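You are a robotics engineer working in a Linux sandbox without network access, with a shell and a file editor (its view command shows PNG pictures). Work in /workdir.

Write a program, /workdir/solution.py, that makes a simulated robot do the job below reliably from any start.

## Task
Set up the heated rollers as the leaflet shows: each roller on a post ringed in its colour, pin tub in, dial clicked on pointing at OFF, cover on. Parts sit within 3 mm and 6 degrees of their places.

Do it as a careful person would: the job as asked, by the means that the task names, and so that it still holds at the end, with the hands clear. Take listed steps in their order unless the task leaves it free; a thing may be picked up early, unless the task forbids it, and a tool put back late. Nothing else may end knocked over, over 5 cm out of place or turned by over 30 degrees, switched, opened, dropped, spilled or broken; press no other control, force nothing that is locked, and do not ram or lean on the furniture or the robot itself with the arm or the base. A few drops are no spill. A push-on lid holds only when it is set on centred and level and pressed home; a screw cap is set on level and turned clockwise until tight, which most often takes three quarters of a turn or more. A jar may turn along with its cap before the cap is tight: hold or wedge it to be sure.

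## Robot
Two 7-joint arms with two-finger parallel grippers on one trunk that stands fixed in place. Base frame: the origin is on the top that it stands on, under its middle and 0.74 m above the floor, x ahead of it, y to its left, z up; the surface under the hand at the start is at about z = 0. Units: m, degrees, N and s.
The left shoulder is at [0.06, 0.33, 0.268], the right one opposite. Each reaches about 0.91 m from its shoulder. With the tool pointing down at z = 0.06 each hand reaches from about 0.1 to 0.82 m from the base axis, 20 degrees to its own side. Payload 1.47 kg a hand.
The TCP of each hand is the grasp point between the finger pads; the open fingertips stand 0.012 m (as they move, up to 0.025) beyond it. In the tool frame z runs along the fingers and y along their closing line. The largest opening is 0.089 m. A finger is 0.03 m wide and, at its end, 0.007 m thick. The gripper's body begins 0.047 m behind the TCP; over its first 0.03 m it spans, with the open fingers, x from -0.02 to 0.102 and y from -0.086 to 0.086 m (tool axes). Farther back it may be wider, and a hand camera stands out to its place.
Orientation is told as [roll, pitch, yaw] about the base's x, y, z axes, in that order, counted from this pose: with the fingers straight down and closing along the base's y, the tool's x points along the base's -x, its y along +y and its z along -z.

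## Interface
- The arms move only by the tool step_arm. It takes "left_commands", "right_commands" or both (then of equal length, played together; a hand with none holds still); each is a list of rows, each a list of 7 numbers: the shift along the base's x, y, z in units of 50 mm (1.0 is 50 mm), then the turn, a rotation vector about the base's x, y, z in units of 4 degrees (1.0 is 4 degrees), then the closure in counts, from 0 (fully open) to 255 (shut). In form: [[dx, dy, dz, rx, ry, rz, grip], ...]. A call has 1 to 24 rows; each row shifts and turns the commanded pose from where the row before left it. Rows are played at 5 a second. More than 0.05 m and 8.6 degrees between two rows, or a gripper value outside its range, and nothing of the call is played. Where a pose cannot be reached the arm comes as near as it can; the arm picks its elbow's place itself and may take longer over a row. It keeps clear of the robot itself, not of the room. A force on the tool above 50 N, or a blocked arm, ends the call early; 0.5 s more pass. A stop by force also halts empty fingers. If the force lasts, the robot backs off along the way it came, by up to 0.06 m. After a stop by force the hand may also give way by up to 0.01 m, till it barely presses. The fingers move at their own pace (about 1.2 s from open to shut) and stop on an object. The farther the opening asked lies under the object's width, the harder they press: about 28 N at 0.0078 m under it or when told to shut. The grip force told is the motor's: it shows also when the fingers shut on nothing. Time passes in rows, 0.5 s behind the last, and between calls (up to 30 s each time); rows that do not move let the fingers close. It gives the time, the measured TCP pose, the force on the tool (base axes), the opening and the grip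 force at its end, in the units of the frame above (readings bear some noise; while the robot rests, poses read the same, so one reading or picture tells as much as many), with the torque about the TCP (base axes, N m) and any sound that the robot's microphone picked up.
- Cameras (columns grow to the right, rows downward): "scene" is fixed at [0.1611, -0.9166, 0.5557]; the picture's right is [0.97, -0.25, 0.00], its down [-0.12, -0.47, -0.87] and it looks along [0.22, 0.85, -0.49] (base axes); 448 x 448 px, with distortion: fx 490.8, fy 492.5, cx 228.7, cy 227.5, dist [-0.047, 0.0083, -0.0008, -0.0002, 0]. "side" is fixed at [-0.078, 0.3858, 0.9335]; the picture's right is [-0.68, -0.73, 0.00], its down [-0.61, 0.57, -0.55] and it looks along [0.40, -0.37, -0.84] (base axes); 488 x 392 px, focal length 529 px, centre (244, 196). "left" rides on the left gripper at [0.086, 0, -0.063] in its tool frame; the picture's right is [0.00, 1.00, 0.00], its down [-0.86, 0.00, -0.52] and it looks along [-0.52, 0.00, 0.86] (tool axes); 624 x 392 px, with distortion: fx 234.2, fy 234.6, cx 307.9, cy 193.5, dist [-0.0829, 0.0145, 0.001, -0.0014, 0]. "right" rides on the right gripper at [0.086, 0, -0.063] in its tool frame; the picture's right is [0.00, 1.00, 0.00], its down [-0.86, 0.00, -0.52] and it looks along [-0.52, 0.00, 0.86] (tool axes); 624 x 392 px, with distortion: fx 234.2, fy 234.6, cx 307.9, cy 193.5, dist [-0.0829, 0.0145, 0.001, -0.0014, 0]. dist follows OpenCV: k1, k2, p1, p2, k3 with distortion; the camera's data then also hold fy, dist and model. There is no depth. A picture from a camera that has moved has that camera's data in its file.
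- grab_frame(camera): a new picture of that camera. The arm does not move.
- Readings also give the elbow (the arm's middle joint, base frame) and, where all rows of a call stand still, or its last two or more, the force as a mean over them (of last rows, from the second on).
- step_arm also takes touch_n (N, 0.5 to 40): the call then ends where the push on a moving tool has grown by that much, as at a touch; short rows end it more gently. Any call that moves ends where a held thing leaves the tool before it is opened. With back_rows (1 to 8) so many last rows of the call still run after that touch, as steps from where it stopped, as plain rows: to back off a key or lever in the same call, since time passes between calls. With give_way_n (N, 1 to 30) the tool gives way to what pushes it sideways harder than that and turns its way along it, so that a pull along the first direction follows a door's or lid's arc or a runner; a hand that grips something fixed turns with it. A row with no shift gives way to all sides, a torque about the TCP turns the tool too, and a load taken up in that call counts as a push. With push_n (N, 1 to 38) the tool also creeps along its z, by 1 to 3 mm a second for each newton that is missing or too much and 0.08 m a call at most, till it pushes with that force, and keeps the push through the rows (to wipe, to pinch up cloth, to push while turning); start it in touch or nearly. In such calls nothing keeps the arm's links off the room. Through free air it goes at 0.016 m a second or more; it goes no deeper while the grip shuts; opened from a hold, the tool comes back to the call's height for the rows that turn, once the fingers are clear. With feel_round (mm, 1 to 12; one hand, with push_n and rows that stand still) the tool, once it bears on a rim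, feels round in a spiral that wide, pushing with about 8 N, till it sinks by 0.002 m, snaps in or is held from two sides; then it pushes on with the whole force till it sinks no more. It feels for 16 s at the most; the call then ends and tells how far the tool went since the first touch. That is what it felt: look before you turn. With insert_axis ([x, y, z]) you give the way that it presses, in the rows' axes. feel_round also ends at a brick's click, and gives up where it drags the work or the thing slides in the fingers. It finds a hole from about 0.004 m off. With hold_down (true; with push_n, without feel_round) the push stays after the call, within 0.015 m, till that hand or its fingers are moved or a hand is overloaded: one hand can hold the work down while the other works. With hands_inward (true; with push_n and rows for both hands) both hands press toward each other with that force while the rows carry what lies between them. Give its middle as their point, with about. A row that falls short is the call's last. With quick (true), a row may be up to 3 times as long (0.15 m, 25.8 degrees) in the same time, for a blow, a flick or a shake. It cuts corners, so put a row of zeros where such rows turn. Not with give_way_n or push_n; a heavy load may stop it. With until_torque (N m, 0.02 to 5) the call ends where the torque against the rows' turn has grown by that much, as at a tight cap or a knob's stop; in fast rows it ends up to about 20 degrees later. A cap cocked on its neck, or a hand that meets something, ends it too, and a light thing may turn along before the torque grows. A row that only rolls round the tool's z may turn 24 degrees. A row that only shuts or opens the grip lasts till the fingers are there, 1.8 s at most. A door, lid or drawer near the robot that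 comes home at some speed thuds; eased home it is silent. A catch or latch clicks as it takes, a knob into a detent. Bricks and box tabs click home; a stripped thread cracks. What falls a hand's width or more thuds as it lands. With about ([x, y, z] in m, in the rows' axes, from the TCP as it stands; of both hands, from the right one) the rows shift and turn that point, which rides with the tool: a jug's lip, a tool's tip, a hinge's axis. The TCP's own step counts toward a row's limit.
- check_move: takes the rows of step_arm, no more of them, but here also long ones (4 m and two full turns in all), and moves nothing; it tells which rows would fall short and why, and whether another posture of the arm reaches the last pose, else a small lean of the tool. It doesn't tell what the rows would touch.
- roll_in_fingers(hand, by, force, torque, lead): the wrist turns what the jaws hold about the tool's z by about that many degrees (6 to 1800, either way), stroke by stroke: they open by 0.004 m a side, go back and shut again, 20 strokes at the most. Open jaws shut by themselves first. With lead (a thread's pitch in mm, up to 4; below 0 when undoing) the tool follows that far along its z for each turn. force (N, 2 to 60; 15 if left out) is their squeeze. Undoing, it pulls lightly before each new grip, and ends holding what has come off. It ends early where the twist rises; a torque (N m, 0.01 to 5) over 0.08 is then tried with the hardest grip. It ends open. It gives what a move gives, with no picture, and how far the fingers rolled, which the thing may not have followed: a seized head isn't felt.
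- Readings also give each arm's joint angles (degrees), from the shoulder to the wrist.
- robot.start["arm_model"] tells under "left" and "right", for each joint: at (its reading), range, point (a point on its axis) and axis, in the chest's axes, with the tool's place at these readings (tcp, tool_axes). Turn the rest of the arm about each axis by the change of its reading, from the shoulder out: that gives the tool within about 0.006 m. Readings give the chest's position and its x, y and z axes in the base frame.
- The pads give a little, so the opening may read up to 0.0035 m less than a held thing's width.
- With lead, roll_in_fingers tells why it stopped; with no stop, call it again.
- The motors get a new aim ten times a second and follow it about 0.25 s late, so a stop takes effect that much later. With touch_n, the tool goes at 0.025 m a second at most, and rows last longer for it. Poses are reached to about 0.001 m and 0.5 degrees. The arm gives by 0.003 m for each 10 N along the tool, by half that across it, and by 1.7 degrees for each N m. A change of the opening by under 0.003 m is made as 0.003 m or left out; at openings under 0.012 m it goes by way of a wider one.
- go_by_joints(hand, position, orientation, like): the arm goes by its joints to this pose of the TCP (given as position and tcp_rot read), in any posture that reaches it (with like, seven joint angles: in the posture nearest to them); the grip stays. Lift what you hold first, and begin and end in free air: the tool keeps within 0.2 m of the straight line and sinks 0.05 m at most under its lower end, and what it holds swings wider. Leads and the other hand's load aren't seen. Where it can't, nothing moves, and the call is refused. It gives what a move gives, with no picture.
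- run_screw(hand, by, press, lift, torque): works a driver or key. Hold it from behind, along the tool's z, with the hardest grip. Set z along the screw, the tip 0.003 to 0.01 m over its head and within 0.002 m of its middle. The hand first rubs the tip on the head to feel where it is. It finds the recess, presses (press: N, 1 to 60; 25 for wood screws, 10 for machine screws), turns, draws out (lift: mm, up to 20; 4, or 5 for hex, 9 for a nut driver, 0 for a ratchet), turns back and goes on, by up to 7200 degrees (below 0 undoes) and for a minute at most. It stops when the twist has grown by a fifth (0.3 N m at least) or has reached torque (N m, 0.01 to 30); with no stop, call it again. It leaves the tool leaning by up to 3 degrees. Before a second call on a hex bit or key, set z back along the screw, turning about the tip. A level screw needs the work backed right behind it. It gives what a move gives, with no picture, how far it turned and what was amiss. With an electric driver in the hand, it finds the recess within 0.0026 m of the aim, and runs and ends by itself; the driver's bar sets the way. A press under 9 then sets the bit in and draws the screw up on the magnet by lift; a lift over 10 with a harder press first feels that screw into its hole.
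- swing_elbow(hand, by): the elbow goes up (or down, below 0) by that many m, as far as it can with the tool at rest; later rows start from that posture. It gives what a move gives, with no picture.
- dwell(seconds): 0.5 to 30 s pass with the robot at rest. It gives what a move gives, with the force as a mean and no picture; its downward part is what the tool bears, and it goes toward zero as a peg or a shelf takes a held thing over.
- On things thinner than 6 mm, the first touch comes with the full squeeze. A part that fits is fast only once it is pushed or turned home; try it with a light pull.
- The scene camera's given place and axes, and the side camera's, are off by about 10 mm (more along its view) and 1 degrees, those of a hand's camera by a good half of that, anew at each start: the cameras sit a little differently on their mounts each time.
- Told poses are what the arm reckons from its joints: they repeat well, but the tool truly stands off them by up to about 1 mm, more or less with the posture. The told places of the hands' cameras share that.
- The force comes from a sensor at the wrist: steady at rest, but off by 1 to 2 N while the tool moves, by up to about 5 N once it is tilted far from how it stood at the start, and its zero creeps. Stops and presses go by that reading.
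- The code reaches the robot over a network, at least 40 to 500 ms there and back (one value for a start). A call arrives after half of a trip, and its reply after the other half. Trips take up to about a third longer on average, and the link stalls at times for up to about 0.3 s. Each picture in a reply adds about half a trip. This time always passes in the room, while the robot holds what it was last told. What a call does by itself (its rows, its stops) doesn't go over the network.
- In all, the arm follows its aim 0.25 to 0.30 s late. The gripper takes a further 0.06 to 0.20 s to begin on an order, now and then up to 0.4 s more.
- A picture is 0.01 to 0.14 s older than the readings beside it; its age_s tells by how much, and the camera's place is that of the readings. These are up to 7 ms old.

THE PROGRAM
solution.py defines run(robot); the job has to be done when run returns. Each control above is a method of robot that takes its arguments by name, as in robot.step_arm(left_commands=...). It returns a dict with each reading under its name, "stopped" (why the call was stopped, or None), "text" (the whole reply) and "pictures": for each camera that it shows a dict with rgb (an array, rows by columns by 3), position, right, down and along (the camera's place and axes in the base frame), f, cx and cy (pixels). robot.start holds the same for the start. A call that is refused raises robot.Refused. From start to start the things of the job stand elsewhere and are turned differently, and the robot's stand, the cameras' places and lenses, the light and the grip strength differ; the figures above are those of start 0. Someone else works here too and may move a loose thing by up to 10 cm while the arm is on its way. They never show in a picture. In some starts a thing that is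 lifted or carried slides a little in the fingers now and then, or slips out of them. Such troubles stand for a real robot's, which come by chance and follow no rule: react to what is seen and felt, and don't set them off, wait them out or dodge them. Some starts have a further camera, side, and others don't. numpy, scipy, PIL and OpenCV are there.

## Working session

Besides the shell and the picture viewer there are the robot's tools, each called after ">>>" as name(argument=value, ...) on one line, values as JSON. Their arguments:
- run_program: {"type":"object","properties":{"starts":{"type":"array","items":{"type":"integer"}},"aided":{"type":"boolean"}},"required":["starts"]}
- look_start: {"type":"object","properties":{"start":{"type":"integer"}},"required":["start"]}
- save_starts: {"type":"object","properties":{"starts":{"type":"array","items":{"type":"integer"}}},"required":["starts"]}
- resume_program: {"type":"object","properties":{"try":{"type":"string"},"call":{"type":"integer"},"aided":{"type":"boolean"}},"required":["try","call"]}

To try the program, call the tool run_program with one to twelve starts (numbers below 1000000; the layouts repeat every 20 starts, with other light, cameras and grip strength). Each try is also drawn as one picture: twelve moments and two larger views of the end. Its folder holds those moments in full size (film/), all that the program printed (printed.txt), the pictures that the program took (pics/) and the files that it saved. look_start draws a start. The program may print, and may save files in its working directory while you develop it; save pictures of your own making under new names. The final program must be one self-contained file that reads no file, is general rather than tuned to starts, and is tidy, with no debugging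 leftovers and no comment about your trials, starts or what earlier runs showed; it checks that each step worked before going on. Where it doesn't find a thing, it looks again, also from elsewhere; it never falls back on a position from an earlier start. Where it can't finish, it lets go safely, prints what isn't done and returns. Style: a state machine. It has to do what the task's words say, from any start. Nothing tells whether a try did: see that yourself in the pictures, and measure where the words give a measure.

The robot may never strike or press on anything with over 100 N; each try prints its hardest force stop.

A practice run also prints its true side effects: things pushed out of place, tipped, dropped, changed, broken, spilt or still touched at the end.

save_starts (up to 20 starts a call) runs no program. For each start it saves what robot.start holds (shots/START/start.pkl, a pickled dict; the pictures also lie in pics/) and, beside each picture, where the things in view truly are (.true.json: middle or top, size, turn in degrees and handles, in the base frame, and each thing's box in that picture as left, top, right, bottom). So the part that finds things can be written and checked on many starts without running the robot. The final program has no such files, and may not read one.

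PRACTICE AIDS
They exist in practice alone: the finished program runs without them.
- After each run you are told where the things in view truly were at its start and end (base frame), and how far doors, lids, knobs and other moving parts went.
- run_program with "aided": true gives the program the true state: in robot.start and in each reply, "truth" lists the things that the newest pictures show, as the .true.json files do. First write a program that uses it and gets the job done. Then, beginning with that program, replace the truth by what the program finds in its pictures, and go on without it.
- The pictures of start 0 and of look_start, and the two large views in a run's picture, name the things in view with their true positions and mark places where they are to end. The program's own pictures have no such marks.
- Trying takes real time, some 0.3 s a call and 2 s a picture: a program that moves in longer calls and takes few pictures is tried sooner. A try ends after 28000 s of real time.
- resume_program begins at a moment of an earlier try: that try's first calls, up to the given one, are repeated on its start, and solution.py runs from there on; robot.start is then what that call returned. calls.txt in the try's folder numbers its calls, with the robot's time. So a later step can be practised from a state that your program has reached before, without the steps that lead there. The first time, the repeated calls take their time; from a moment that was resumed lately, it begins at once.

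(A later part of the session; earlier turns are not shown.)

```bash
cd /workdir; W=230 dev/lg 025_start415 590 760 'LOOK\|seated?'; cat dev/debug.py
```

```text
[590]   step l 1  [0.3772, 0.1797, 0.0905] [0.2, -0.2, 0.0] F [-0.5, 0.1, 0.0] w 0.0317   
[594]   step l 14 {'touch_n': 3} [0.3766, 0.1798, 0.0384] [0.0, -0.6, 0.1] F [0.2, 0.0, 0.3] w 0.0317  TOUCH 14
[594] STATE release s081
[595]   step l 1  [0.3765, 0.1799, 0.0383] [0.0, -0.6, 0.1] F [-0.1, 0.0, -0.1] w 0.041   
[597]   step l 5  [0.3767, 0.1799, 0.0882] [0.0, -0.6, 0.1] F [-0.4, 0.1, 0.2] w 0.041   
[599]   step l 3  [0.3766, 0.1799, 0.1782] [-0.1, -0.7, 0.0] F [-0.4, 0.2, -0.3] w 0.041   
[599] STATE choose s082
[599] PLAN purple roller [0.424 0.18  0.024] tilt 90 right phi 60 cost 4.4 seat  [ 63.  16.   5. 103. -37.  55. -92.]
[599] STATE approach s083
[604]   go_b l 0  [0.3298, 0.5506, 0.3602] [-0.1, 0.2, 89.9] F [-0.5, -0.1, -0.2] w 0.041 [-36, -25, -2, 119, -1, 86, -128]  {'like_off': 2.9}
[609]   go_b r 0  [0.5331, -0.2712, 0.3064] [15.5, 9.1, 177.2] F [-0.3, -0.3, -0.3] w 0.0418 [7, -4, 8, 111, -18, 70, 24]  {'like_off': 5.3}
[612]   go_b r 0  [0.3596, 0.1803, 0.2228] [0.2, -30.1, -0.1] F [0.1, -1.0, 1.4] w 0.0418 [61, 16, 8, 103, -38, 55, -91]  {'like_off': 2.7}
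[615]   step r 5  [0.3593, 0.1795, 0.0915] [0.0, -30.0, 0.0] F [-0.1, -0.6, 1.4] w 0.0418   
[616] refit sup 0.97 [60] [-3.3012  2.2012 -0.0315] [ 0.     -0.0017  0.2719] ev 1.5
[616] STATE grasp s084
[618]   step r 1  [0.3569, 0.1817, 0.0902] [0.0, -30.0, 0.0] F [0.2, -0.7, 1.4] w 0.0418   
[621]   step r 13 {'touch_n': 4} [0.357, 0.1816, 0.0412] [0.0, -30.0, 0.5] F [-0.1, -0.7, 1.6] w 0.0418   
[623]   step r 1  [0.3571, 0.1815, 0.0414] [0.0, -30.0, 0.5] F [-0.1, -0.5, 1.5] w 0.0317   
[623] STATE carry s085
[625]   step r 5  [0.3566, 0.1816, 0.0917] [0.0, -30.0, 0.5] F [-0.1, -0.7, 1.2] w 0.0317   
[627]   step r 5  [0.3576, 0.1816, 0.2227] [0.0, -29.9, 0.5] F [-0.2, -0.6, 0.6] w 0.0317   
[629]   go_b r 0  [0.2658, 0.0332, 0.3358] [0.2, 0.0, -28.3] F [-0.5, -0.7, -0.4] w 0.0317 [61, -12, -1, 112, 0, 80, -91]  {'like_off': 0.7}
[629] REFUSED go_by_joints {'hand': 'right', 'position': [0.2395089523097412, -0.07330559294572452, 0.2188], 'orientation': [0.0, 59.999999999999986, -176.8295011601106], 'like': [91.94493048637764, -36.23255793736859, 0.684189382
[629] REFUSED go_by_joints {'hand': 'right', 'position': [0.2395089523097412, -0.07330559294572452, 0.2188], 'orientation': [0.0, 59.999999999999986, -176.8295011601106], 'like': [91.94493048637764, -36.23255793736859, 0.684189382
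[636]   go_b r 0  [0.2698, -0.102, 0.2311] [-12.5, 19.2, 108.8] F [-0.6, -0.1, 0.3] w 0.0317 [60, -30, 3, 146, -22, 70, 140]  {'like_off': 3.2}
[638]   go_b r 0  [0.2394, -0.0722, 0.2185] [-0.1, 59.9, -176.7] F [-0.2, -1.4, 2.1] w 0.0317 [96, -36, -3, 165, -67, 72, 126]  {'like_off': 3.7}
[638] STATE align s086
[639]   step r 2  [0.2398, -0.0743, 0.1917] [0.0, 60.2, -176.8] F [-0.2, -1.7, 2.2] w 0.0317   
[640] hold [41] [55] [ 1.3  0.8 -0.9] [ 0.1 -0.1 -0. ]
[640] TRUEHOLD purp before [ 1.4 -0.2  0.2] after [-0.   0.6 -0.4] tilt true 1 before 0 after 0 
[640] heater sup 0.94 [88] [ 0.0954  2.4237 -0.1933] [-0.0059  0.0125  0.2021]
[642]   step r 2  [0.238, -0.0719, 0.1726] [0.9, 60.0, -176.1] F [-0.1, -1.4, 2.2] w 0.0317   
[643] hold [43] [55] [-0.  -0.1  0.3] [0.1 0.1 0. ]
[643] TRUEHOLD purp before [-0.3  0.7 -0.4] after [ 0.   0.7 -0.5] tilt true 0 before 0 after 0 
[643] heater sup 0.95 [97] [ 0.077  -0.1512 -0.0665] [-0.0031 -0.0022  0.0096]
[645]   step r 1  [0.239, -0.0725, 0.1705] [-0.6, 59.7, -177.4] F [0.0, -1.3, 2.4] w 0.0317   
[645] STATE insert s087
[648]   step r 11 {'touch_n': 12} [0.2391, -0.0722, 0.1547] [0.8, 59.9, -175.7] F [-0.1, -1.4, 1.9] w 0.0317   
[652]   step r 15 {'touch_n': 8} [0.2389, -0.0718, 0.1126] [1.3, 60.4, -175.9] F [-0.4, -3.1, 6.7] w 0.0317   
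[652] height -0.0004634654520501852
[652] STATE release s088
[654]   step r 1  [0.2388, -0.0718, 0.1126] [1.2, 60.3, -176.0] F [0.2, -1.3, 2.6] w 0.0418   
[656]   step r 5  [0.2389, -0.0717, 0.1614] [1.1, 60.3, -175.9] F [0.1, -1.4, 2.1] w 0.0418   
[657]   step r 1  [0.2383, -0.0706, 0.1806] [1.1, 60.2, -176.0] F [0.0, -1.6, 2.3] w 0.0418   
[658] STATE choose s089
[658] PLAN pin tub [ 0.2238 -0.317   0.0081] tilt 0 right phi 30 cost 2.2 seat  [ 27. -33.  -1. 150. -18.  87. 148.]
[658] STATE approach s090
[664]   step r 1  [0.2385, -0.0707, 0.1803] [1.2, 60.3, -176.0] F [0.1, -1.4, 2.4] w 0.0576   
[667]   go_b r 0  [0.2691, -0.3125, 0.2073] [-0.2, 29.7, 62.7] F [-0.8, -0.2, -1.4] w 0.0576 [26, -33, -1, 150, -18, 87, 148]  {'like_off': 0.3}
[669]   step r 4  [0.2256, -0.312, 0.1101] [0.3, 30.4, 63.2] F [-0.8, -0.3, -1.1] w 0.0576   
[670] refit sup 0.60 [57] [-0.1172  0.3828 -0.0671] [ 0.008  -0.0044  0.0006] ev 1.6
[670] STATE grasp s091
[672]   step r 1  [0.2264, -0.3129, 0.1089] [-0.2, 30.2, 62.8] F [-0.8, -0.3, -1.6] w 0.0576   
[675]   step r 13 {'touch_n': 4} [0.2262, -0.3124, 0.0599] [-0.1, 29.8, 62.8] F [-0.6, -0.1, -1.5] w 0.0576   
[677]   step r 1  [0.2262, -0.3124, 0.06] [-0.1, 29.8, 62.8] F [-0.9, -0.2, -1.2] w 0.0472   
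[677] STATE carry s092
[679]   step r 5  [0.2262, -0.3124, 0.1104] [-0.1, 29.7, 62.9] F [-0.7, -0.1, -1.9] w 0.0472   
[681]   step r 4  [0.2697, -0.3129, 0.208] [0.0, 29.9, 62.9] F [-0.7, -0.2, -2.1] w 0.0472   
[683]   go_b r 0  [0.1774, -0.1233, 0.2079] [0.2, 29.9, 108.5] F [-0.9, -0.1, -1.0] w 0.0472 [72, -24, 4, 144, -14, 86, 151]  {'like_off': 3.9}
[683] STATE align s093
[685]   step r 2  [0.1768, -0.1248, 0.18] [-0.1, 30.1, 108.2] F [0.0, 0.0, -0.8] w 0.0472   
[686] hold [25] [47] [ 1.2  1.1 -0.3] [-0.   0.1  0. ]
[686] TRUEHOLD pin  before [ 1.4 -0.1  0.7] after [0.  0.6 0.3] tilt true 1 before 0 after 0 
[686] heater sup 0.95 [128] [-0.0338  0.1141  0.2355] [-0.0056 -0.0045 -0.0384]
[690]   step r 5  [0.1763, -0.1222, 0.1137] [-0.1, 29.8, 108.2] F [-0.7, -0.2, -0.7] w 0.0472   
[691] hold [34] [47] [0.3 0.2 0.2] [-0.1  0.2  0. ]
[691] TRUEHOLD pin  before [0.7 0.2 0.7] after [0.5 0.3 0.4] tilt true 0 before 0 after 0 
[691] heater sup 0.97 [79] [-0.2371 -0.0394  0.2498] [-0.0128  0.0016 -0.0308]
[693]   step r 1  [0.1749, -0.1228, 0.1105] [0.3, 30.2, 108.4] F [-0.5, -0.2, -0.8] w 0.0472   
[693] STATE insert s094
[696]   step r 10 {'touch_n': 12} [0.1759, -0.1227, 0.0956] [-0.1, 30.5, 108.6] F [-0.6, -0.3, -1.0] w 0.0472   
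[697]   step r 2 {'touch_n': 8} [0.176, -0.1229, 0.094] [-0.1, 30.4, 108.1] F [-0.8, -0.4, 0.4] w 0.0472  TOUCH 2
[697] height 0.0002442487980069685
[697] STATE release s095
[698]   step r 1  [0.176, -0.1228, 0.094] [-0.1, 30.4, 108.1] F [-0.6, -0.2, -0.2] w 0.058   
[700]   step r 5  [0.1755, -0.1233, 0.144] [-0.1, 30.4, 108.2] F [-0.9, -0.6, -0.4] w 0.058   
[701]   step r 2  [0.1759, -0.1228, 0.1829] [-0.2, 30.3, 108.1] F [-0.6, -0.3, -0.4] w 0.058   
[702] STATE inspect s096
[706]   go_b r 0  [0.304, -0.0051, 0.3657] [-0.9, 25.5, 179.7] F [0.0, -0.9, 0.9] w 0.058 [62, -25, 2, 124, -23, 70, 70]  {'like_off': 3.0}
[715]   go_b r 0  [0.2955, -0.0812, 0.2432] [3.6, 17.9, 8.1] F [-0.3, -0.7, -1.0] w 0.058 [41, -14, -2, 128, 12, 80, -152]  {'like_off': 2.7}
[718]   go_b r 0  [0.3142, -0.0485, 0.2424] [-7.5, 19.4, -40.6] F [-0.4, -1.0, -1.0] w 0.058 [37, -9, 1, 124, 18, 77, -109]  {'like_off': 0.7}
[723]   go_b r 0  [0.3189, -0.0831, 0.242] [-7.3, 19.1, -130.3] F [0.3, -1.5, 0.4] w 0.058 [38, -36, 1, 152, 15, 47, -22]  {'like_off': 0.7}
[728]   go_b r 0  [0.2847, -0.0876, 0.2423] [-7.3, 19.0, 139.9] F [0.0, -0.6, 0.5] w 0.058 [57, -33, 2, 147, -21, 63, 107]  {'like_off': 3.0}
[729] heater [ 0.2988 -0.0695 -0.0001] [-0.9983 -0.0586] 0.9822309970384995 [-0.0021  0.0048  0.01   -0.0045  0.0096  0.015 ]
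[729] STATE choose s097
[729] PLAN dial [ 0.2351 -0.4946  0.008 ] tilt 0 right phi 15 cost 2.4 seat  [-32. -36.  -0. 155. -11.  72. 138.]
[729] STATE approach s098
[735]   step r 1  [0.2847, -0.0875, 0.2423] [-7.3, 19.0, 139.9] F [0.0, -0.6, 0.6] w 0.0439   
[737]   go_b r 0  [0.238, -0.493, 0.1866] [0.3, 15.0, 14.6] F [-0.3, -0.6, -1.1] w 0.0439 [-34, -36, 1, 155, -11, 72, 137]  {'like_off': 1.1}
[740]   step r 4  [0.2393, -0.4943, 0.0894] [-0.3, 15.0, 14.4] F [-0.5, -0.7, -1.0] w 0.0439   
[741] refit sup 0.59 [34] [-0.3583 -0.0786  0.0063] [-0.0015 -0.     -0.    ] ev 1.5
[741] mark [0.     0.     1.2441]
[741] STATE grasp s099
[743]   step r 1  [0.2393, -0.4942, 0.0895] [-0.3, 15.0, 14.4] F [-0.4, -0.7, -1.1] w 0.0439   
[746]   step r 13 {'touch_n': 4} [0.2371, -0.4941, 0.0378] [0.2, 14.8, 14.6] F [-0.7, -0.7, -1.0] w 0.0439   
[747]   step r 1  [0.2358, -0.4944, 0.0371] [0.2, 14.8, 14.5] F [-0.2, -0.5, -0.9] w 0.0439   
[749]   step r 1  [0.236, -0.4944, 0.0372] [0.2, 14.8, 14.5] F [-0.4, -0.6, -0.5] w 0.0328   
[749] STATE carry s100
[751]   step r 5  [0.2356, -0.4944, 0.0869] [0.2, 14.8, 14.5] F [-0.7, -0.8, -1.0] w 0.0328   
[752]   step r 4  [0.2357, -0.4946, 0.1846] [0.4, 14.9, 14.6] F [-0.6, -0.8, -1.3] w 0.0328   
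[752] TROUBLE there is no way to carry the dial
[752] STATE recover s101
[754] STATE put_back s102
[754] TROUBLE there is no place for the dial
[754] STATE recover s103
[755] STATE put_back s104
[755] TROUBLE there is no place for the dial
[755] STATE recover s105
[757] STATE put_back s106
[757] TROUBLE there is no place for the dial
[757] STATE recover s107
[758] STATE put_back s108
[758] TROUBLE there is no place for the dial
[758] STATE recover s109
[760] STATE put_back s110
[760] TROUBLE there is no place for the dial
[760] STATE recover s111
import pickle, time, sys, traceback
_log=open('log.txt','w'); _n=[0]; _clock=[0.0]
np.set_printoptions(precision=4,suppress=True,linewidth=200)
def log(*a):
    print('[%.0f]'%_clock[0],*a,file=_log,flush=True)
STATES=[n for n in list(vars(Job))[list(vars(Job)).index('clear_table_top'):] if not n.startswith('__') and n not in('let_go','finish')]
_look=Arm.look
def look(self,*a,**k):
    v=_look(self,*a,**k); _n[0]+=1
    pic=dict(rgb=v.rgb,position=v.told.p,right=v.told.R[:,0],down=v.told.R[:,1],along=v.told.R[:,2],f=v.focal[0],fy=v.focal[1],cx=v.centre[0],cy=v.centre[1],dist=v.dist)
    pickle.dump(dict(pic=pic,side=self.side,tool=(v.tool.p,v.tool.R),opening=v.opening,posture=self.posture,correction=v.camera.correction),open('w%03d.pkl'%_n[0],'wb'))
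    log('LOOK',_n[0],self.side,sys._getframe(1).f_code.co_name); return v
Arm.look=look
class Spy:
    def __init__(s,r): s._r=r; s.start=r.start; s.Refused=r.Refused
    def __getattr__(s,name):
        f=getattr(s._r,name)
        def call(**k):
            try: r=f(**k)
            except s.Refused as e: log('REFUSED',name,k if name=='go_by_joints' else '',e); raise
            _clock[0]=r.get('clock',_clock[0])
            if 'truth' in r and name=='grab_frame': pickle.dump(r['truth'],open('t%03d.pkl'%(_n[0]+1),'wb'))
            side=k.get('hand') or ('left' if 'left_commands' in k else 'right')
            if name=='check_move':
                if any('short' in x for x in r): log('check',r['text'][:300])
            elif name!='grab_frame':
                rows=k.get(side+'_commands',[]); o={a:b for a,b in k.items() if a not in(side+'_commands','hand','position','orientation','like')}
                extra={a:b for a,b in r.items() if not a.startswith(('left_','right_','chest','head')) and a not in('text','pictures','truth','clock','stopped','stops so far') and 'allow' not in a}
                if name=='go_by_joints': extra['like_off']=round(float(np.abs(np.array(k['like'])-r[side+'_joint angles']).max()),1)
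                if name=='go_by_joints' or np.abs(np.array(rows)[:,:6]).max()>0 or o or extra or rows[0][6]!=getattr(Spy,'g',0):
                    log(' ',name[:4],side[0],len(rows),o or '',r[side+'_position'],r[side+'_tcp_rot'],'F',r[side+'_contact_force'],'w',r[side+'_gripper_width'],np.round(r[side+'_joint angles']).astype(int).tolist() if name=='go_by_joints' else '',r['stopped'] or '',extra or '')
                if rows: Spy.g=rows[0][6]
            return r
        return call
_run=run
def run(robot):
    try: _run(Spy(robot))
    except Exception: log(traceback.format_exc()); raise
def dump(job,name):
    w=job.world; P=lambda p:p and (p.p,p.R); B=lambda b:(P(b.pose),b.half)
    S=lambda p:(_KINDS.index(p.kind),P(p.pose),p.kind.seats.index(p.seat) if p.seat else None,p.sure)
    pl=job.plan
    pickle.dump(dict(heater=P(w.heater),furn=[B(b) for b in w.furnishings],boards=[B(b) for b in w.boards],spots=w.spots,parts=[S(p) for p in w.parts],
      arms=[(a.posture,P(a.pose),a.opening) for a in job.arms],arm=job.arms.index(job.arm),holding=job.holding,
      plan=pl and dict(part=w.parts.index(pl.part) if pl.part in w.parts else None,arm=job.arms.index(pl.arm),hold=P(pl.hold),tool=P(pl.contact.tool),top=P(pl.contact.way[-1]),posture=pl.contact.posture,goal=S(pl.goal))),open(name+'.pkl','wb'))
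_k=[0]; _KINDS=list(KINDS)
def _wrap(name):
    f=getattr(Job,name)
    def g(self):
        _k[0]+=1; dump(self,'s%03d'%_k[0]); log('STATE',name,'s%03d'%_k[0]); return f(self)
    g.__name__=name; setattr(Job,name,g)
for _name in STATES: _wrap(_name)
_T=[None]
NAMES={'pink roller':'pink hair','purple roller':'purple hair','teal roller':'teal hair','pin tub':'pin tub','dial':'heat dial','cover':'roller cover'}
def _truth():
    try: return pickle.load(open('t%03d.pkl'%_n[0],'rb'))
    except Exception: return []
_mh=Job.measure_hold
def measure_hold(self,v):
    before=self.plan.hold; k=self.plan.part.kind
    try: return _mh(self,v)
    finally: truehold(self,v,before,k)
def truehold(self,v,before,k):
    T=[t for t in _truth() if NAMES[k.name] in t['name']]
    if T:
        a,b=[(v.tool@h.inverse()) for h in (before,self.plan.hold)]; ca,cb=a.at(UP*k.height/2),b.at(UP*k.height/2)
        t=min(T,key=lambda t:np.linalg.norm(t['centre']-ca)); ea,eb=(t['centre']-ca)@v.tool.R*1000,(t['centre']-cb)@v.tool.R*1000
        log('TRUEHOLD',k.name[:4],'before',ea.round(1),'after',eb.round(1),'tilt true',t['tilt'],'before %.0f after %.0f'%(a.tilt,b.tilt),'SLIDE' if np.linalg.norm(ea)>2.7 or abs(t['tilt']-a.tilt)>2.5 else '')
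Job.measure_hold=measure_hold
_fin=Job.finish
def finish(self):
    _fin(self); T=[]
    for c in ('scene','left','right'):
        for t in self.arms[0].robot._r.grab_frame(camera=c).get('truth',[]):
            if t not in T: T.append(t)
    H=[t for t in T if t['name']=='roller heater']
    if not H: return
    h=Pose.flat(*H[0]['centre'][:2],np.radians(H[0]['yaw'])); out=[]
    if np.linalg.norm(h.p-self.world.heater.p)<0.003 and degrees_between(h.R[:,0],self.world.heater.R[:,0])<1: h=Pose(h.p,self.world.heater.R)
    for k in KINDS:
        for seat in k.seats:
            c=(h@seat).at(UP*k.height/2); U=[t for t in T if NAMES[k.name] in t['name']]
            if not U: out.append(k.name+' unseen'); continue
            t=min(U,key=lambda t:np.linalg.norm(t['centre']-c)); d=np.linalg.norm(t['centre']-c)*1000; yaw=(t['yaw']-H[0]['yaw']+180)%360-180
            yaw={DIAL:yaw,COVER:(yaw+90)%180-90}.get(k,0)
            out.append('%s%s %.1f/%d/%d'%('BAD ' if d>3 or t['tilt']>5 or abs(yaw)>5 else '',k.name[:4],d,t['tilt'],yaw))
    log('END',' | '.join(out),'clicked',self.world.dial_clicked,'troubles',self.troubles)
Job.finish=finish
_choose=Job.choose
def choose(self):
    if _clock[0]>2100: log('TIMECAP'); return None
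    return _choose(self)
Job.choose=choose

def log_plan(best):
    part=best.part
    log('PLAN', part.kind.name, part.pose.p, 'tilt %.0f' % part.pose.tilt, best.arm.side, 'phi %.0f' % (np.sign(best.hold.R[2, 0] + 1e-6) * degrees_between(-best.hold.axis, UP)), 'cost %.1f' % best.cost, 'seat' if best.goal.seat else (best.goal.pose.p, round(best.goal.pose.tilt)), 'STEEP' * bool(best.contact.steep), np.degrees(best.contact.posture).round())
_approach=Job.approach
def approach(self):
    log_plan(self.plan); return _approach(self)
Job.approach=approach
```

```bash
cd /workdir/dev; cat off.py | head -120; cat src/50_parts.py
```

```text
import glob,pickle,sys,os,json,time
_d=os.path.dirname(os.path.abspath(__file__))
for _f in sorted(glob.glob(_d+'/src/*.py')): exec(compile(open(_f).read(),_f,'exec'),globals())
sys.path.insert(0,_d)
from mont import mont
def robot_solids(A): return MAST+[x for a in A for x in a.column()]
Arm.solids=Arm.links
np.set_printoptions(precision=4,suppress=True,linewidth=170)
def load(run,pat='v*.pkl'):
    D=[pickle.load(open(f,'rb')) for f in sorted(glob.glob(run+'/'+pat))]
    cams={}
    for c in('left','right'):
        p=[d['pic'] for d in D if d.get('cam','right')==c]
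        if p: cams[c]=Camera(neutral_gain(p[:1]))
    V=[]
    for d in D:
        c=d.get('cam','right'); r=d['read']
        tool=Pose(r[c+'_position'],Rotation.from_euler('xyz',r[c+'_tcp_rot'],degrees=True).as_matrix()@TOOL_DOWN)
        v=View(d['pic'],cams[c],tool,r[c+'_gripper_width']); v.side=c; v.d=d; V.append(v)
    return V
def truth(start):
    T=[]
    for c in('scene','left','right','side'):
        for t in json.load(open(f'/workdir/shots/{start%20}/pics/000_{c}.true.json'))['things']:
            if not any(u['name']==t['name'] and u['centre']==t['centre'] for u in T): T.append(t)
    return T
def draw(v,pts,k=2,im=None,col=(0,255,0)):
    if im is None: im=cv2.resize(v.rgb[...,::-1],None,fx=k,fy=k,interpolation=cv2.INTER_CUBIC)
    for u in v.project(np.reshape(pts,(-1,3))):
        if np.abs(u).max()<2000: cv2.circle(im,tuple(np.round(((u+0.5)*k-0.5)*16).astype(int).tolist()),14,col,-1,cv2.LINE_AA,4)
    return im
def calibrated(run,start):
    """survey run -> views with calibrated cameras, heater pose"""
    V=load('/workdir/runs/'+run); f=f'/workdir/dev/cal2_{run}.pkl'
    if os.path.exists(f): c=pickle.load(open(f,'rb'))
    else:
        c={}
        for W in (V[:5],V[10:15]):
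            fit=calibrate(W[0].camera,W,spot_heater(W[:1]))
            c[W[0].side]=(W[0].camera.correction,fit.pose.p,fit.pose.R)
        pickle.dump(c,open(f,'wb'))
    for v in V: v.camera.correction=c[v.side][0]; v.camera.calibrated=True
    return V,{k:Pose(*x[1:]) for k,x in c.items()},c
def rect(v,frame,lo,hi,z,px=0.0002):
    xs=np.arange(lo[0],hi[0],px); ys=np.arange(hi[1],lo[1],-px)
    X,Y=np.meshgrid(xs,ys); P=frame.at(np.stack([X,Y,np.full_like(X,z)],-1))
    u=v.project(P).astype(np.float32)
    return cv2.remap(v.rgb[...,::-1].copy(),u,None,cv2.INTER_CUBIC)
def crop(v,pts,k=4,pad=15,gain=1.0):
    pts=np.reshape(pts,(-1,3)); u=v.project(pts)
    im=cv2.resize(np.clip(v.rgb[...,::-1]*gain,0,255).astype(np.uint8),None,fx=k,fy=k,interpolation=cv2.INTER_CUBIC)
    im=draw(v,pts,k,im); lo=np.maximum(0,(u.min(0)-pad)*k).astype(int); hi=np.maximum(lo+4,((u.max(0)+pad)*k)).astype(int)
    im=im[lo[1]:hi[1],lo[0]:hi[0]]
    return im if im.size else np.zeros((4,4,3),np.uint8)
def wire(b,step=0.005):
    P=[]
    for i in range(3):
        for s in grid((-1,1),(-1,1)):
            t=np.linspace(-1,1,int(2*b.half[i]/step)+2); q=np.zeros((len(t),3)); q[:,i]=t; q[:,[(i+1)%3,(i+2)%3]]=s; P.append(q*b.half)
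    return b.pose.at(np.concatenate(P))
class Fake:
    class Refused(Exception): pass
    def __init__(s,n): s.start=pickle.load(open(f'/workdir/shots/{n%20}/start.pkl','rb'))
def loadw(run,first=1,last=999,cams=None):
    V=[]; cams={} if cams is None else cams; st=int(run.split('start')[1])%20; r=Fake(st); A={s:Arm(r,s) for s in('left','right')}
    for f in sorted(glob.glob(f'/workdir/runs/{run}/w*.pkl'))[first-1:last]:
        d=pickle.load(open(f,'rb')); c=d['side']
        if c not in cams: cams[c]=Camera(neutral_gain([d['pic']]))
        A[c].posture=d['posture']
        v=View(d['pic'],cams[c],Pose(*d['tool']),d['opening'],robot_solids(A.values())+A[c].solids()[:6]); v.side=c; v.d=d; V.append(v)
    return V
def surveyed(run):
    """-> views (calibrated), heater pose"""
    if run.startswith('004'):
        V,H,c=calibrated(run,0); st=int(run.split('start')[1]); r=Fake(st); A={s:Arm(r,s) for s in('left','right')}
        for v in V:
            A[v.side].posture=np.radians(v.d['read'][v.side+'_joint angles']); v.links=robot_solids(A.values())+A[v.side].solids()[:6]; v.cache={}
        return V,H['left']
    V=loadw(run,1,18); f=f'/workdir/dev/cal2_{run}.pkl'
    if os.path.exists(f): c=pickle.load(open(f,'rb'))
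    else:
        c={}
        for side in('right','left'):
            W=[v for v in V if v.side==side][:5]
            fit=calibrate(W[0].camera,W,spot_heater(W[:1]))
            c[side]=(W[0].camera.correction,fit.pose.p,fit.pose.R); print(run,side,'support',fit.support)
        pickle.dump(c,open(f,'wb'))
    for v in V: v.camera.correction=c[v.side][0]; v.camera.calibrated=True
    return V,Pose(*c['left'][1:])
RUNS=['004_start0','005_start1','004_start2','005_start3','005_start4','004_start5','004_start14']
def log(*a): print(*a)
def loadn(run,n):
    d=pickle.load(open(f'/workdir/runs/{run}/w{int(n):03d}.pkl','rb')); first=[pickle.load(open(f,'rb')) for f in sorted(glob.glob(f'/workdir/runs/{run}/w*.pkl'))[:14]]
    cam=Camera(neutral_gain([[x for x in first if x['side']==d['side']][0]['pic']])); cam.correction=d['correction']; cam.calibrated=True
    v=View(d['pic'],cam,Pose(*d['tool']),d['opening']); v.side=d['side']; v.d=d; return v
def show_edges(v,pose,outlines,solids=(),reach=3,k=4,pad=15,gain=1.0):
    O=outlines(pose.local(v.eye().p)); pts=pose.at(np.concatenate([o.points for o in O])); e=Edges(v,pose,O,reach,solids)
    im=cv2.resize(np.clip(v.rgb[...,::-1]*gain,0,255).astype(np.uint8),None,fx=k,fy=k,interpolation=cv2.INTER_CUBIC)
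    seen=v.sees(pts,solids); draw(v,pts[~seen],k,im,(255,0,0)); draw(v,pts[seen],k,im,(0,255,255))
    m=e.misfit(pose); u=v.project(pose.at(e.points))
    for a,b in zip(u,u-m[:,None]*e.normals): cv2.circle(im,tuple(np.round(((b+0.5)*k-0.5)*16).astype(int).tolist()),28,(0,255,0),-1,cv2.LINE_AA,4)
    u=v.project(pts); lo=np.maximum(0,(u.min(0)-pad)*k).astype(int); hi=((u.max(0)+pad)*k).astype(int)
    return im[lo[1]:hi[1],lo[0]:hi[0]]
def restore(run,n):
    d=pickle.load(open(f'/workdir/runs/{run}/s{int(n):03d}.pkl','rb')); job=Job(Fake(int(run.split('start')[1]))); w=job.world
    P=lambda p:p and Pose(*p); B=lambda b:Box(P(b[0]),-b[1],b[1]); S=lambda s:Part(KINDS[s[0]],P(s[1]),None if s[2] is None else KINDS[s[0]].seats[s[2]],s[3])
    w.heater,w.furnishings,w.boards,w.spots,w.parts=P(d['heater']),[B(b) for b in d['furn']],[B(b) for b in d['boards']],d['spots'],[S(s) for s in d['parts']]
    for a,(q,p,o) in zip(job.arms,d['arms']): a.posture,a.pose,a.opening=q,P(p),o
    job.arm,job.holding=job.arms[d['arm']],d['holding']; pl=d['plan']
    if pl and pl['part'] is not None: job.plan=Plan(w.parts[pl['part']],job.arms[pl['arm']],P(pl['hold']),Contact(P(pl['tool']),False,[P(pl['top'])]*3,pl['posture'],0),S(pl['goal']),0)
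    return job
phi=lambda h:np.sign(h.R[2,0]+1e-6)*degrees_between(-h.axis,UP)
def survey_views(run,last=18):
    V=loadw(run,1,last)
    for v in V: v.camera.correction=[x for x in V if x.side==v.side][-1].d['correction']; v.camera.calibrated=True
    return V
# ---------------------------------------------------------------- the parts

# A part's frame lies in the middle of its underside, with z toward its top and x toward its mark, if it has one.
RING = circle(8)
NEARBY = grid(span(0.012, 0.0015), span(0.012, 0.0015), *[[0]] * 4)
PADS, FAR_SLIDES = Pose(UP * 0.012), (0.018, 0.021, 6.8)
WORK_LOW, WORK_HIGH = np.array([0.03, -0.68]), np.array([0.68, 0.68])


class Kind:
    """A round part: its size, the colour channel that shows it, and where it belongs on the heater."""

    # In steps of 15 degrees about its axis: where it can be gripped, and which turns leave it looking the same.
    grips, alike = range(24), range(24)
    yaws, grip_low = [0], 0

    # How far a slide between the pads is searched for: across the fingers, along them, and in degrees.
    # If the part is not found so, a far search is made round each of the swivels.
    slides, swivels = (0.009, 0.009, 18), np.radians(span(90, 15))
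    least_support = 0.35

    def __init__(self, name, radius, height, channel, seats):
        self.name, self.radius, self.height, self.channel, self.seats = name, radius, height, channel, seats
        self.width = 2 * radius
        levels = np.linspace(0.004, height - 0.004, 5)
        self.core = np.concatenate([RING[k % 2::2] * radius * 0.6 + UP * z for k, z in enumerate(levels)])

    def solids(self, pose):
        return [Cylinder(pose, self.radius, 0, self.height)]

    def outlines(self, eye):
        return cylinder_outlines(eye, self.radius, 0, self.height, self.channel)

    def seat_outlines(self, eye):
        """The outlines that still stand out once the part is on the heater."""
        return self.outlines(eye)

    def held_outlines(self, eye):
        """The outlines as they show from close by, between the fingers."""
        return self.outlines(eye)

    def doubt(self, view, points):
        """How far what the view shows at these points is neither for nor against this part being there."""
        return np.maximum(0, view.read("roller", points) - view.read(self.channel, points)) * 0.85

    def ways_up(self, pose):
        """The poses in which the part fills about the same space."""
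        return [pose, pose @ Pose(UP * self.height, turn(X_AXIS * np.pi))]

    def end_patches(self, view, pose, solids, inner, outer):
        """For each end that the view shows well: 1 for the top or -1 for the underside, a weight, and
        the points of two circles on it."""
        eye = view.eye().p
        for sign, z in ((1, self.height), (-1, 0)):
            middle = pose.at(UP * z)
            facing = sign * pose.axis @ unit(eye - middle)
            pixels_per_mm = facing * view.focal[0] * 0.001 / np.linalg.norm(eye - middle)
            circles = pose.at([circle(24) * inner + UP * z, circle(24) * outer + UP * z])
            if pixels_per_mm > 0.25 and view.sees(circles.reshape(-1, 3), solids).mean() > 0.9:
                yield sign, pixels_per_mm, circles

    def top_pattern(self, chart, views, level):
        """The chart terms that show such a part standing on this level, if its colour alone won't do."""
        return []

    def confirm(self, pose, views, solids):
        return presence(self, pose.at(self.core), views, solids)[0].mean() > 0.7

    def find_mark(self, pose, views, solids):
        """The pose turned about its axis so that x points at the part's mark; None if no mark is seen.
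        A part without a mark gets its y level."""
        return pose @ Pose(R=turn(UP * np.arctan2(pose.R[2, 1], pose.R[2, 0])))


class Roller(Kind):
    DOT_RADIUS = 0.004

    def __init__(self, colour, radius):
        seats = [Pose(place + UP * PLATE_TOP) for other, place in POSTS if other == colour]
        super().__init__(colour + " roller", radius, 0.068, colour, seats)
        self.mouth = POST_TOP - PLATE_TOP

    def outlines(self, eye, low=0):
        dot = [disc_outline(UP * self.height, self.DOT_RADIUS, "white", 8)] if eye[2] > self.height + 0.04 else []
        return cylinder_outlines(eye, self.radius, low, self.height, self.channel, (low == 0, True)) + dot

    def seat_outlines(self, eye):
        return self.outlines(eye, 0.035)

    def held_outlines(self, eye):
        dot = [disc_outline(UP * self.height, self.DOT_RADIUS, "colour", 16)] if eye[2] > self.height + 0.02 else []
        return (cylinder_outlines(eye, self.radius, 0, self.height, "colour", bevel=0.0005)[:2] + dot
                + cylinder_outlines(eye, self.radius - 0.0003, 0.004, self.height - 0.004, self.channel, (False, False))
                + end_outlines(eye, self.radius - 0.0007, self.height, 1) + end_outlines(eye, self.radius - 0.0003, 0, -1))

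    def top_evidence(self, pose, views, solids):
        """Above 0 if the closed end, with its white dot, is where the pose has the top."""
        evidence = 0
        for view in views:
            for sign, weight, circles in self.end_patches(view, pose, solids, 0.0015, 0.008):
                dot, rest = np.median(view.read("white", circles), axis=1)
                evidence += sign * weight * np.clip((dot - min(rest, 0.72) - 0.08) / 0.08, -1, 1)
        return evidence


class Tub(Kind):
    least_support = 0.2
    BODY_RADIUS, LID_LOW = 0.023, 0.042

    def __init__(self):
        super().__init__("pin tub", 0.024, 0.050, "yellow", [Pose(WELL + UP * BODY_TOP, turn(-UP * np.pi / 2))])
        self.mouth = WELL_TOP - BODY_TOP

    def outlines(self, eye):
        return (cylinder_outlines(eye, self.BODY_RADIUS, 0, self.LID_LOW, "yellow", (True, False))
                + cylinder_outlines(eye, self.radius, self.LID_LOW, self.height, "white"))

    def seat_outlines(self, eye):
        return cylinder_outlines(eye, self.radius, self.LID_LOW, self.height, "white", (True, False))[:1]

    def held_outlines(self, eye):
        return (cylinder_outlines(eye, self.BODY_RADIUS, 0, self.LID_LOW, "colour", (True, False))
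                + cylinder_outlines(eye, self.radius, self.LID_LOW, self.height, "colour")[:2]
                + end_outlines(eye, self.radius - 0.001, self.height, 1))

    def doubt(self, view, points):
        return view.read("pale", points) * 0.95

    def top_pattern(self, chart, views, level):
        white = chart.lay(views, level + self.height, "white")
        yellow = chart.lay(views, level + 0.01, "yellow", best=True)
        return [(white, np.r_[RING * 0.008, circle(16) * 0.019], 1), (white, circle(24) * 0.036, -1),
                (yellow, circle(16) * 0.018, 0.3)]

    def confirm(self, pose, views, solids):
        wall = np.concatenate([circle(24) * self.BODY_RADIUS + UP * z for z in (0.016, 0.026, 0.036)])
        for view in views:
            near = pose.at(wall[wall @ unit(pose.local(view.eye().p) * (1, 1, 0)) > 0.5 * self.BODY_RADIUS])
            if (view.read("yellow", near) * view.sees(near, solids)).sum() > 6:
                return True
        return False

    def top_evidence(self, pose, views, solids):
        """Above 0 if the white lid is where the pose has the top."""
        evidence = 0
        for view in views:
            outward = unit(pose.local(view.eye().p) * (1, 1, 0)) * self.BODY_RADIUS
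            bands = pose.at([outward + UP * 0.004, outward + UP * (self.height - 0.004)])
            if view.sees(bands, solids).all():
                evidence += 0.5 * (view.read("yellow", bands) @ (1, -1))
            for sign, weight, circles in self.end_patches(view, pose, solids, 0.005, 0.015):
                evidence += sign * weight * (1 - 2 * view.read("yellow", circles).mean())
        return evidence


class Dial(Kind):
    alike, yaws = [0], np.radians(np.arange(0, 360, 15))
    slides, swivels = (0.008, 0.005, 0), ()
    POINTER = np.outer(np.linspace(0.006, 0.014, 5), X_AXIS)

    def __init__(self):
        pointing = turn_between(X_AXIS, OFF_DIRECTION)
        super().__init__("dial", 0.017, 0.018, "black", [Pose(SPINDLE + UP * BODY_TOP, pointing)])
        self.mouth = SPINDLE_TOP - BODY_TOP

    def outlines(self, eye):
        return cylinder_outlines(eye, self.radius - 0.0003, 0, self.height, "dark")

    def top_pattern(self, chart, views, level):
        dark, spark = chart.lay(views, level + self.height / 2, "dark"), chart.lay(views, level + self.height, "spark")
        blank = np.array([point for point in np.r_[RING * 0.006, circle(16) * 0.012] if point[0] < 0.002 or abs(point[1]) > 0.006])
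        return [(dark, blank, 0.5), (dark, circle(24) * 0.028, -0.5), (spark, self.POINTER, 1), (spark, blank, -3),
                (spark, circle(24) * 0.022, -3)]

    def confirm(self, pose, views, solids):
        return presence(self, pose.at(self.core), views, solids)[0].mean() > 0.55 and self.top_evidence(pose, views, solids) > 0

    def top_evidence(self, pose, views, solids):
        """Above 0 if the white pointer is on the end where the pose has the top."""
        evidence = 0
        for view in views:
            for sign, weight, circles in self.end_patches(view, pose, solids, 0.008, 0.012):
                white = view.read("white", circles).mean(0)
                evidence += sign * weight * np.clip((white.max() - np.median(white) - 0.08) / 0.08, -1, 1)
        return evidence

    def find_mark(self, pose, views, solids):
        face = grid(*[np.arange(-0.0156, 0.0157, 0.0004)] * 2, [self.height])
        face = face[np.hypot(face[:, 0], face[:, 1]) < 0.0145]
        lines = []
        for view in views:
            distance = np.linalg.norm(view.eye().p - pose.p)
            if pose.axis @ (view.eye().p - pose.p) > 0.35 * distance and view.sees(pose.at(face), solids).mean() > 0.8:
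                white = view.read("white", pose.at(face))
                white -= np.median(white)
                weights = ramp(white, 0.35 * white.max(), 0.7 * white.max())
                weights *= np.linalg.norm(face - face[white.argmax()], axis=1) < 0.013
                if white.max() > 0.12:
                    sizes, axes = np.linalg.eigh(np.cov(face[:, :2].T, aweights=weights))
                    line = axes[:, 1] * np.sign(axes[:, 1] @ (weights @ face[:, :2]))
                    lines += [line / distance ** 3] * int(sizes[1] > 3 * sizes[0])
        if not lines:
            return None
        x, y = np.sum(lines, 0)
        return pose @ Pose(R=turn(UP * np.arctan2(y, x)))


class Cover(Kind):
    grips, alike = [0, 12], [0, 12]
    yaws, grip_low = np.radians(np.arange(0, 180, 6)), 0.085
    slides, swivels = (0.006, 0.012, 0), ()
    HALF, ROOF = np.array([0.120, 0.095]), 0.085
    HANDLE_LOW, HANDLE_HIGH = np.array([-0.0345, -0.0087, 0.085]), np.array([0.0345, 0.0087, 0.1125])

    def __init__(self):
        super().__init__("cover", 0.0088, 0.113, "pale", [Pose(PLATE_MIDDLE + UP * BODY_TOP)])
        self.mouth = PLATE_TOP - BODY_TOP
        self.core = grid(np.linspace(-0.028, 0.028, 7), (-0.003, 0.003), (0.093, 0.106))

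    def solids(self, pose):
        return [Box(pose, np.r_[-self.HALF, 0], np.r_[self.HALF, self.ROOF]),
                Box(pose, self.HANDLE_LOW, self.HANDLE_HIGH)]

    def outlines(self, eye):
        return box_outlines(eye, self.HANDLE_LOW, self.HANDLE_HIGH, "white")

    def doubt(self, view, points):
        return np.zeros(points.shape[:-1])

    def top_pattern(self, chart, views, level):
        white = chart.lay(views, level + 0.104, "white")
        return [(white, self.core, 1), (white, border(self.HANDLE_HIGH[:2], 0.016), -1)]

    def ways_up(self, pose):
        return [pose]

    def top_evidence(self, pose, views, solids):
        return 9.0

    def find_mark(self, pose, views, solids):
        return pose


ROLLERS = [Roller("pink", 0.019), Roller("purple", 0.016), Roller("teal", 0.0125)]
TUB, DIAL, COVER = Tub(), Dial(), Cover()
STEPS = [ROLLERS, [TUB], [DIAL], [COVER]]
KINDS = list(chain(*STEPS))


def presence(kind, points, views, solids):
    """How far the views agree that the points lie within such a part, and how many views tell."""
    votes, voices = np.zeros((2, len(points)))
    for view in views:
        seen = view.sees(points, solids)
        votes += seen * view.read(kind.channel, points)
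        voices += seen * (1 - kind.doubt(view, points))
    return votes / np.maximum(voices, 0.5), voices


def fit_part(kind, pose, views, solids, shift=0.006, lean=0.2, reaches=(6, 4, 2.5, 2)):
    return Fit(pose, kind.outlines, views, [shift] * 3 + [lean] * 3, solids, reaches)


def rested(kind, pose, degrees=1, metres=0.001):
    """The pose made to stand or lie exactly on the table or a board, or None if it is too far from that."""
    tilt = 90 * round(pose.tilt / 90)
    middle = pose.at(UP * kind.height / 2)
    half = kind.radius if tilt == 90 else kind.height / 2
    height = half + BOARD_TOP * (middle[2] - half > BOARD_TOP / 2)
    if abs(tilt - pose.tilt) > degrees or abs(height - middle[2]) > metres:
        return None
    axis = unit(pose.axis * (1 - UP if tilt == 90 else UP))
    return Pose(np.r_[middle[:2], height], turn_between(pose.axis, axis) @ pose.R) @ Pose(-UP * kind.height / 2)


def refit_part(kind, pose, views, solids):
    """Fit a part whose height and tilt are known; one that rests flat is kept so."""
    flat = rested(kind, pose)
    spread = [0.003, 0.003, 1e-4, 1e-3, 1e-3, 0.05] if flat else [0.001] * 3 + [0.03] * 3
    pose = search(flat or pose, kind.outlines, views, NEARBY, solids)
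    return Fit(pose, kind.outlines, views, spread, solids, (5, 3, 2, 2))


def settle(kind, pose, views, solids):
    """The fit of a part near this rough pose; it rests flat unless the views speak against that."""
    free = fit_part(kind, pose, views, solids, reaches=(5, 4, 3, 3, 2, 2))
    flat = rested(kind, free.pose, 22, 0.007)
    if not flat:
        return free
    slight = np.linalg.norm(flat.axis - free.pose.axis) * (kind.height - kind.grip_low) < 0.0025
    flat = refit_part(kind, flat, views, solids)
    return flat if flat.support > free.support - (0.25 if slight else 0.05) else free


def fit_slid(kind, view, hold, slides, pitch):
    """The fit of a held part within these slides of the hold, which are searched at this pitch."""
    pads, (sideways, deeper, degrees) = hold @ PADS, slides
    steps = grid(span(sideways, pitch), [0], span(deeper, pitch), [0], span(np.radians(degrees), pitch / 0.038), [0])
    pose = search(view.tool @ hold.inverse(), kind.held_outlines, [view], steps, pivot=pads, gap=2000 * pitch)
    spread = np.maximum(np.ptp(steps, axis=0) / 12, [0, 6e-4, 4e-4, 0.003, 0.003, 0.003])
    return Fit(pose, kind.held_outlines, [view], spread, (), (3, 2, 2), pads)


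def fit_held(kind, view, hold, lead):
    """The fit of a part between the fingers. It is taken to have slid or swivelled away from the hold
    only if that leads in support by so much."""
    best = firm = Fit(view.tool @ hold.inverse(), kind.held_outlines, [view], [8e-4, 0.001, 4e-4, 0.003, 0.008, 0.003],
                      pivot=hold @ PADS)
    hold, needed = firm.pose.inverse() @ view.tool, firm.support + lead
    slid = fit_slid(kind, view, hold, kind.slides, 0.001)
    support = slid.hits[0] / max(slid.expected[0], firm.expected[0], 12)
    if support > needed:
        best, needed = slid, support
    for angle in kind.swivels if needed < 0.85 else ():
        slid = fit_slid(kind, view, hold @ PADS @ Pose(R=turn(Y_AXIS * angle)) @ PADS.inverse(), FAR_SLIDES, 0.0015)
        support = slid.hits[0] / max(slid.expected[0], firm.expected[0], 33) - 0.05
        if support > max(needed, 0.55) and kind.confirm(slid.pose, [view], ()):
            best, needed = slid, support
    return best


def propose_anyhow(kind, views, solids, heater, blocked):
    """Yields likely poses of a round part, from the space that the views agree to be filled by its colour.
    The caller may add solids to blocked meanwhile."""
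    cell, shape = 0.006, (108, 228, 24)
    points = grid(*[np.arange(n) for n in shape]) * cell + np.r_[WORK_LOW, cell / 2]
    coarse = points.reshape(shape + (3,))[1::3, 1::3, 1::3]
    share, voices = presence(kind, coarse.reshape(-1, 3), views, ())
    likely = binary_dilation(((share > 0.3) & (share * voices > 0.7)).reshape(coarse.shape[:3]), np.ones((3, 3, 3)))
    index = np.flatnonzero(np.kron(likely, np.ones((3, 3, 3), bool)))
    index = index[distances(solids, points[index]) > 0]
    share, voices = presence(kind, points[index], views, solids)
    filled = np.zeros(len(points))
    filled[index] = np.minimum(share, 1) * ramp(share * voices, 0.7, 1.5)
    over_heater = heater_solids(heater)[0].distance(points[index] * (1, 1, 0)) < 0.01
    index = index[(filled[index] > 0.6) & (over_heater | (points[index, 2] < 0.07))]

    tilts = [np.eye(3)] + [turn(axis * np.radians(tilt)) for tilt in (20, 40, 60, 75, 90) for axis in circle(tilt // 4 + 2)]
    middle = UP * kind.height / 2
    offsets = np.round((kind.core - middle) @ np.transpose(tilts, (0, 2, 1)) / cell).astype(int)
    cells = np.stack(np.unravel_index(index, shape), 1)[:, None]
    scores = np.transpose([filled[np.ravel_multi_index((cells + core).T, shape, mode="clip")].mean(0) for core in offsets])
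    axis_z = np.array(tilts)[:, 2, 2]
    lowest = points[index, 2:] - axis_z * kind.height / 2 - np.sqrt(1 - axis_z ** 2) * kind.radius
    scores -= 2 * np.clip(lowest, 0, 0.06) + 0.03 * (axis_z < 1) + (lowest < -0.005)
    best = scores.max(1, initial=0)
    for _ in range(len(kind.seats) + 8):
        best[distances(blocked, points[index]) < 0.6 * min(kind.radius, kind.height / 2)] = 0
        if best.max(initial=0) < 0.55:
            return
        i = best.argmax()
        best[np.linalg.norm(points[index] - points[index[i]], axis=1) < 0.012] = 0
        yield Pose(points[index[i]], tilts[scores[i].argmax()]) @ Pose(-middle)


def propose_standing(kind, views, solids, heater):
    """Yields likely poses of a part that stands on the table, a board or the heater, from the look of its top."""
    chart = Chart(0.003, WORK_LOW - 0.05, WORK_HIGH + 0.05)
    off_wall = chart.outside([BACK_WALL], 0, kind.solids(Pose())[0].half.min())
    proposals = []
    for level, ground in ((BOARD_TOP * 0.7, off_wall), (BODY_TOP + 0.002, 1 - chart.outside(heater_solids(heater), 0))):
        terms = kind.top_pattern(chart, views, level)
        if terms:
            allowed = ground * chart.outside(solids, level + 0.013) * chart.well_seen(views, level + kind.height)
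            proposals += [(score, pose.shifted(UP * level))
                          for score, pose in islice(chart.matches(terms, kind.yaws, allowed), 6) if score > 0.12]
    yield from (pose for _, pose in sorted(proposals, key=lambda proposal: -proposal[0]))


def find_parts(kind, count, views, heater, solids, others):
    """Up to count poses of such parts. solids may hide them; others are the solids of the parts already known."""
    found, blocked = [], list(others)
    proposals = propose_standing(kind, views, solids, heater)
    if kind is not COVER:
        proposals = chain(proposals, propose_anyhow(kind, views, solids, heater, blocked))
    for pose in proposals:
        around = solids + blocked
        pose = search(pose, kind.outlines, views, NEARBY, around)
        pose = fit_part(kind, pose, views, around, 0.003, 0.05, (5, 4, 3)).pose
        fit = max((settle(kind, way, views, around) for way in kind.ways_up(pose)),
                  key=lambda fit: np.tanh(kind.top_evidence(fit.pose, views, around)) + 4 * fit.support)
        if (fit.support > 0.45 and (fit.hits >= 8).sum() >= 2 and kind.confirm(fit.pose, views, solids)
                and distances(blocked + [TABLE], fit.pose.at(kind.core)).min() > 0):
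            found.append((fit.support, kind.find_mark(fit.pose, views, around) or fit.pose))
            blocked += kind.solids(fit.pose)
            if sum(support > 0.6 for support, _ in found) == count:
                break
    return [pose for _, pose in sorted(found, key=lambda find: -find[0])[:count]]
```

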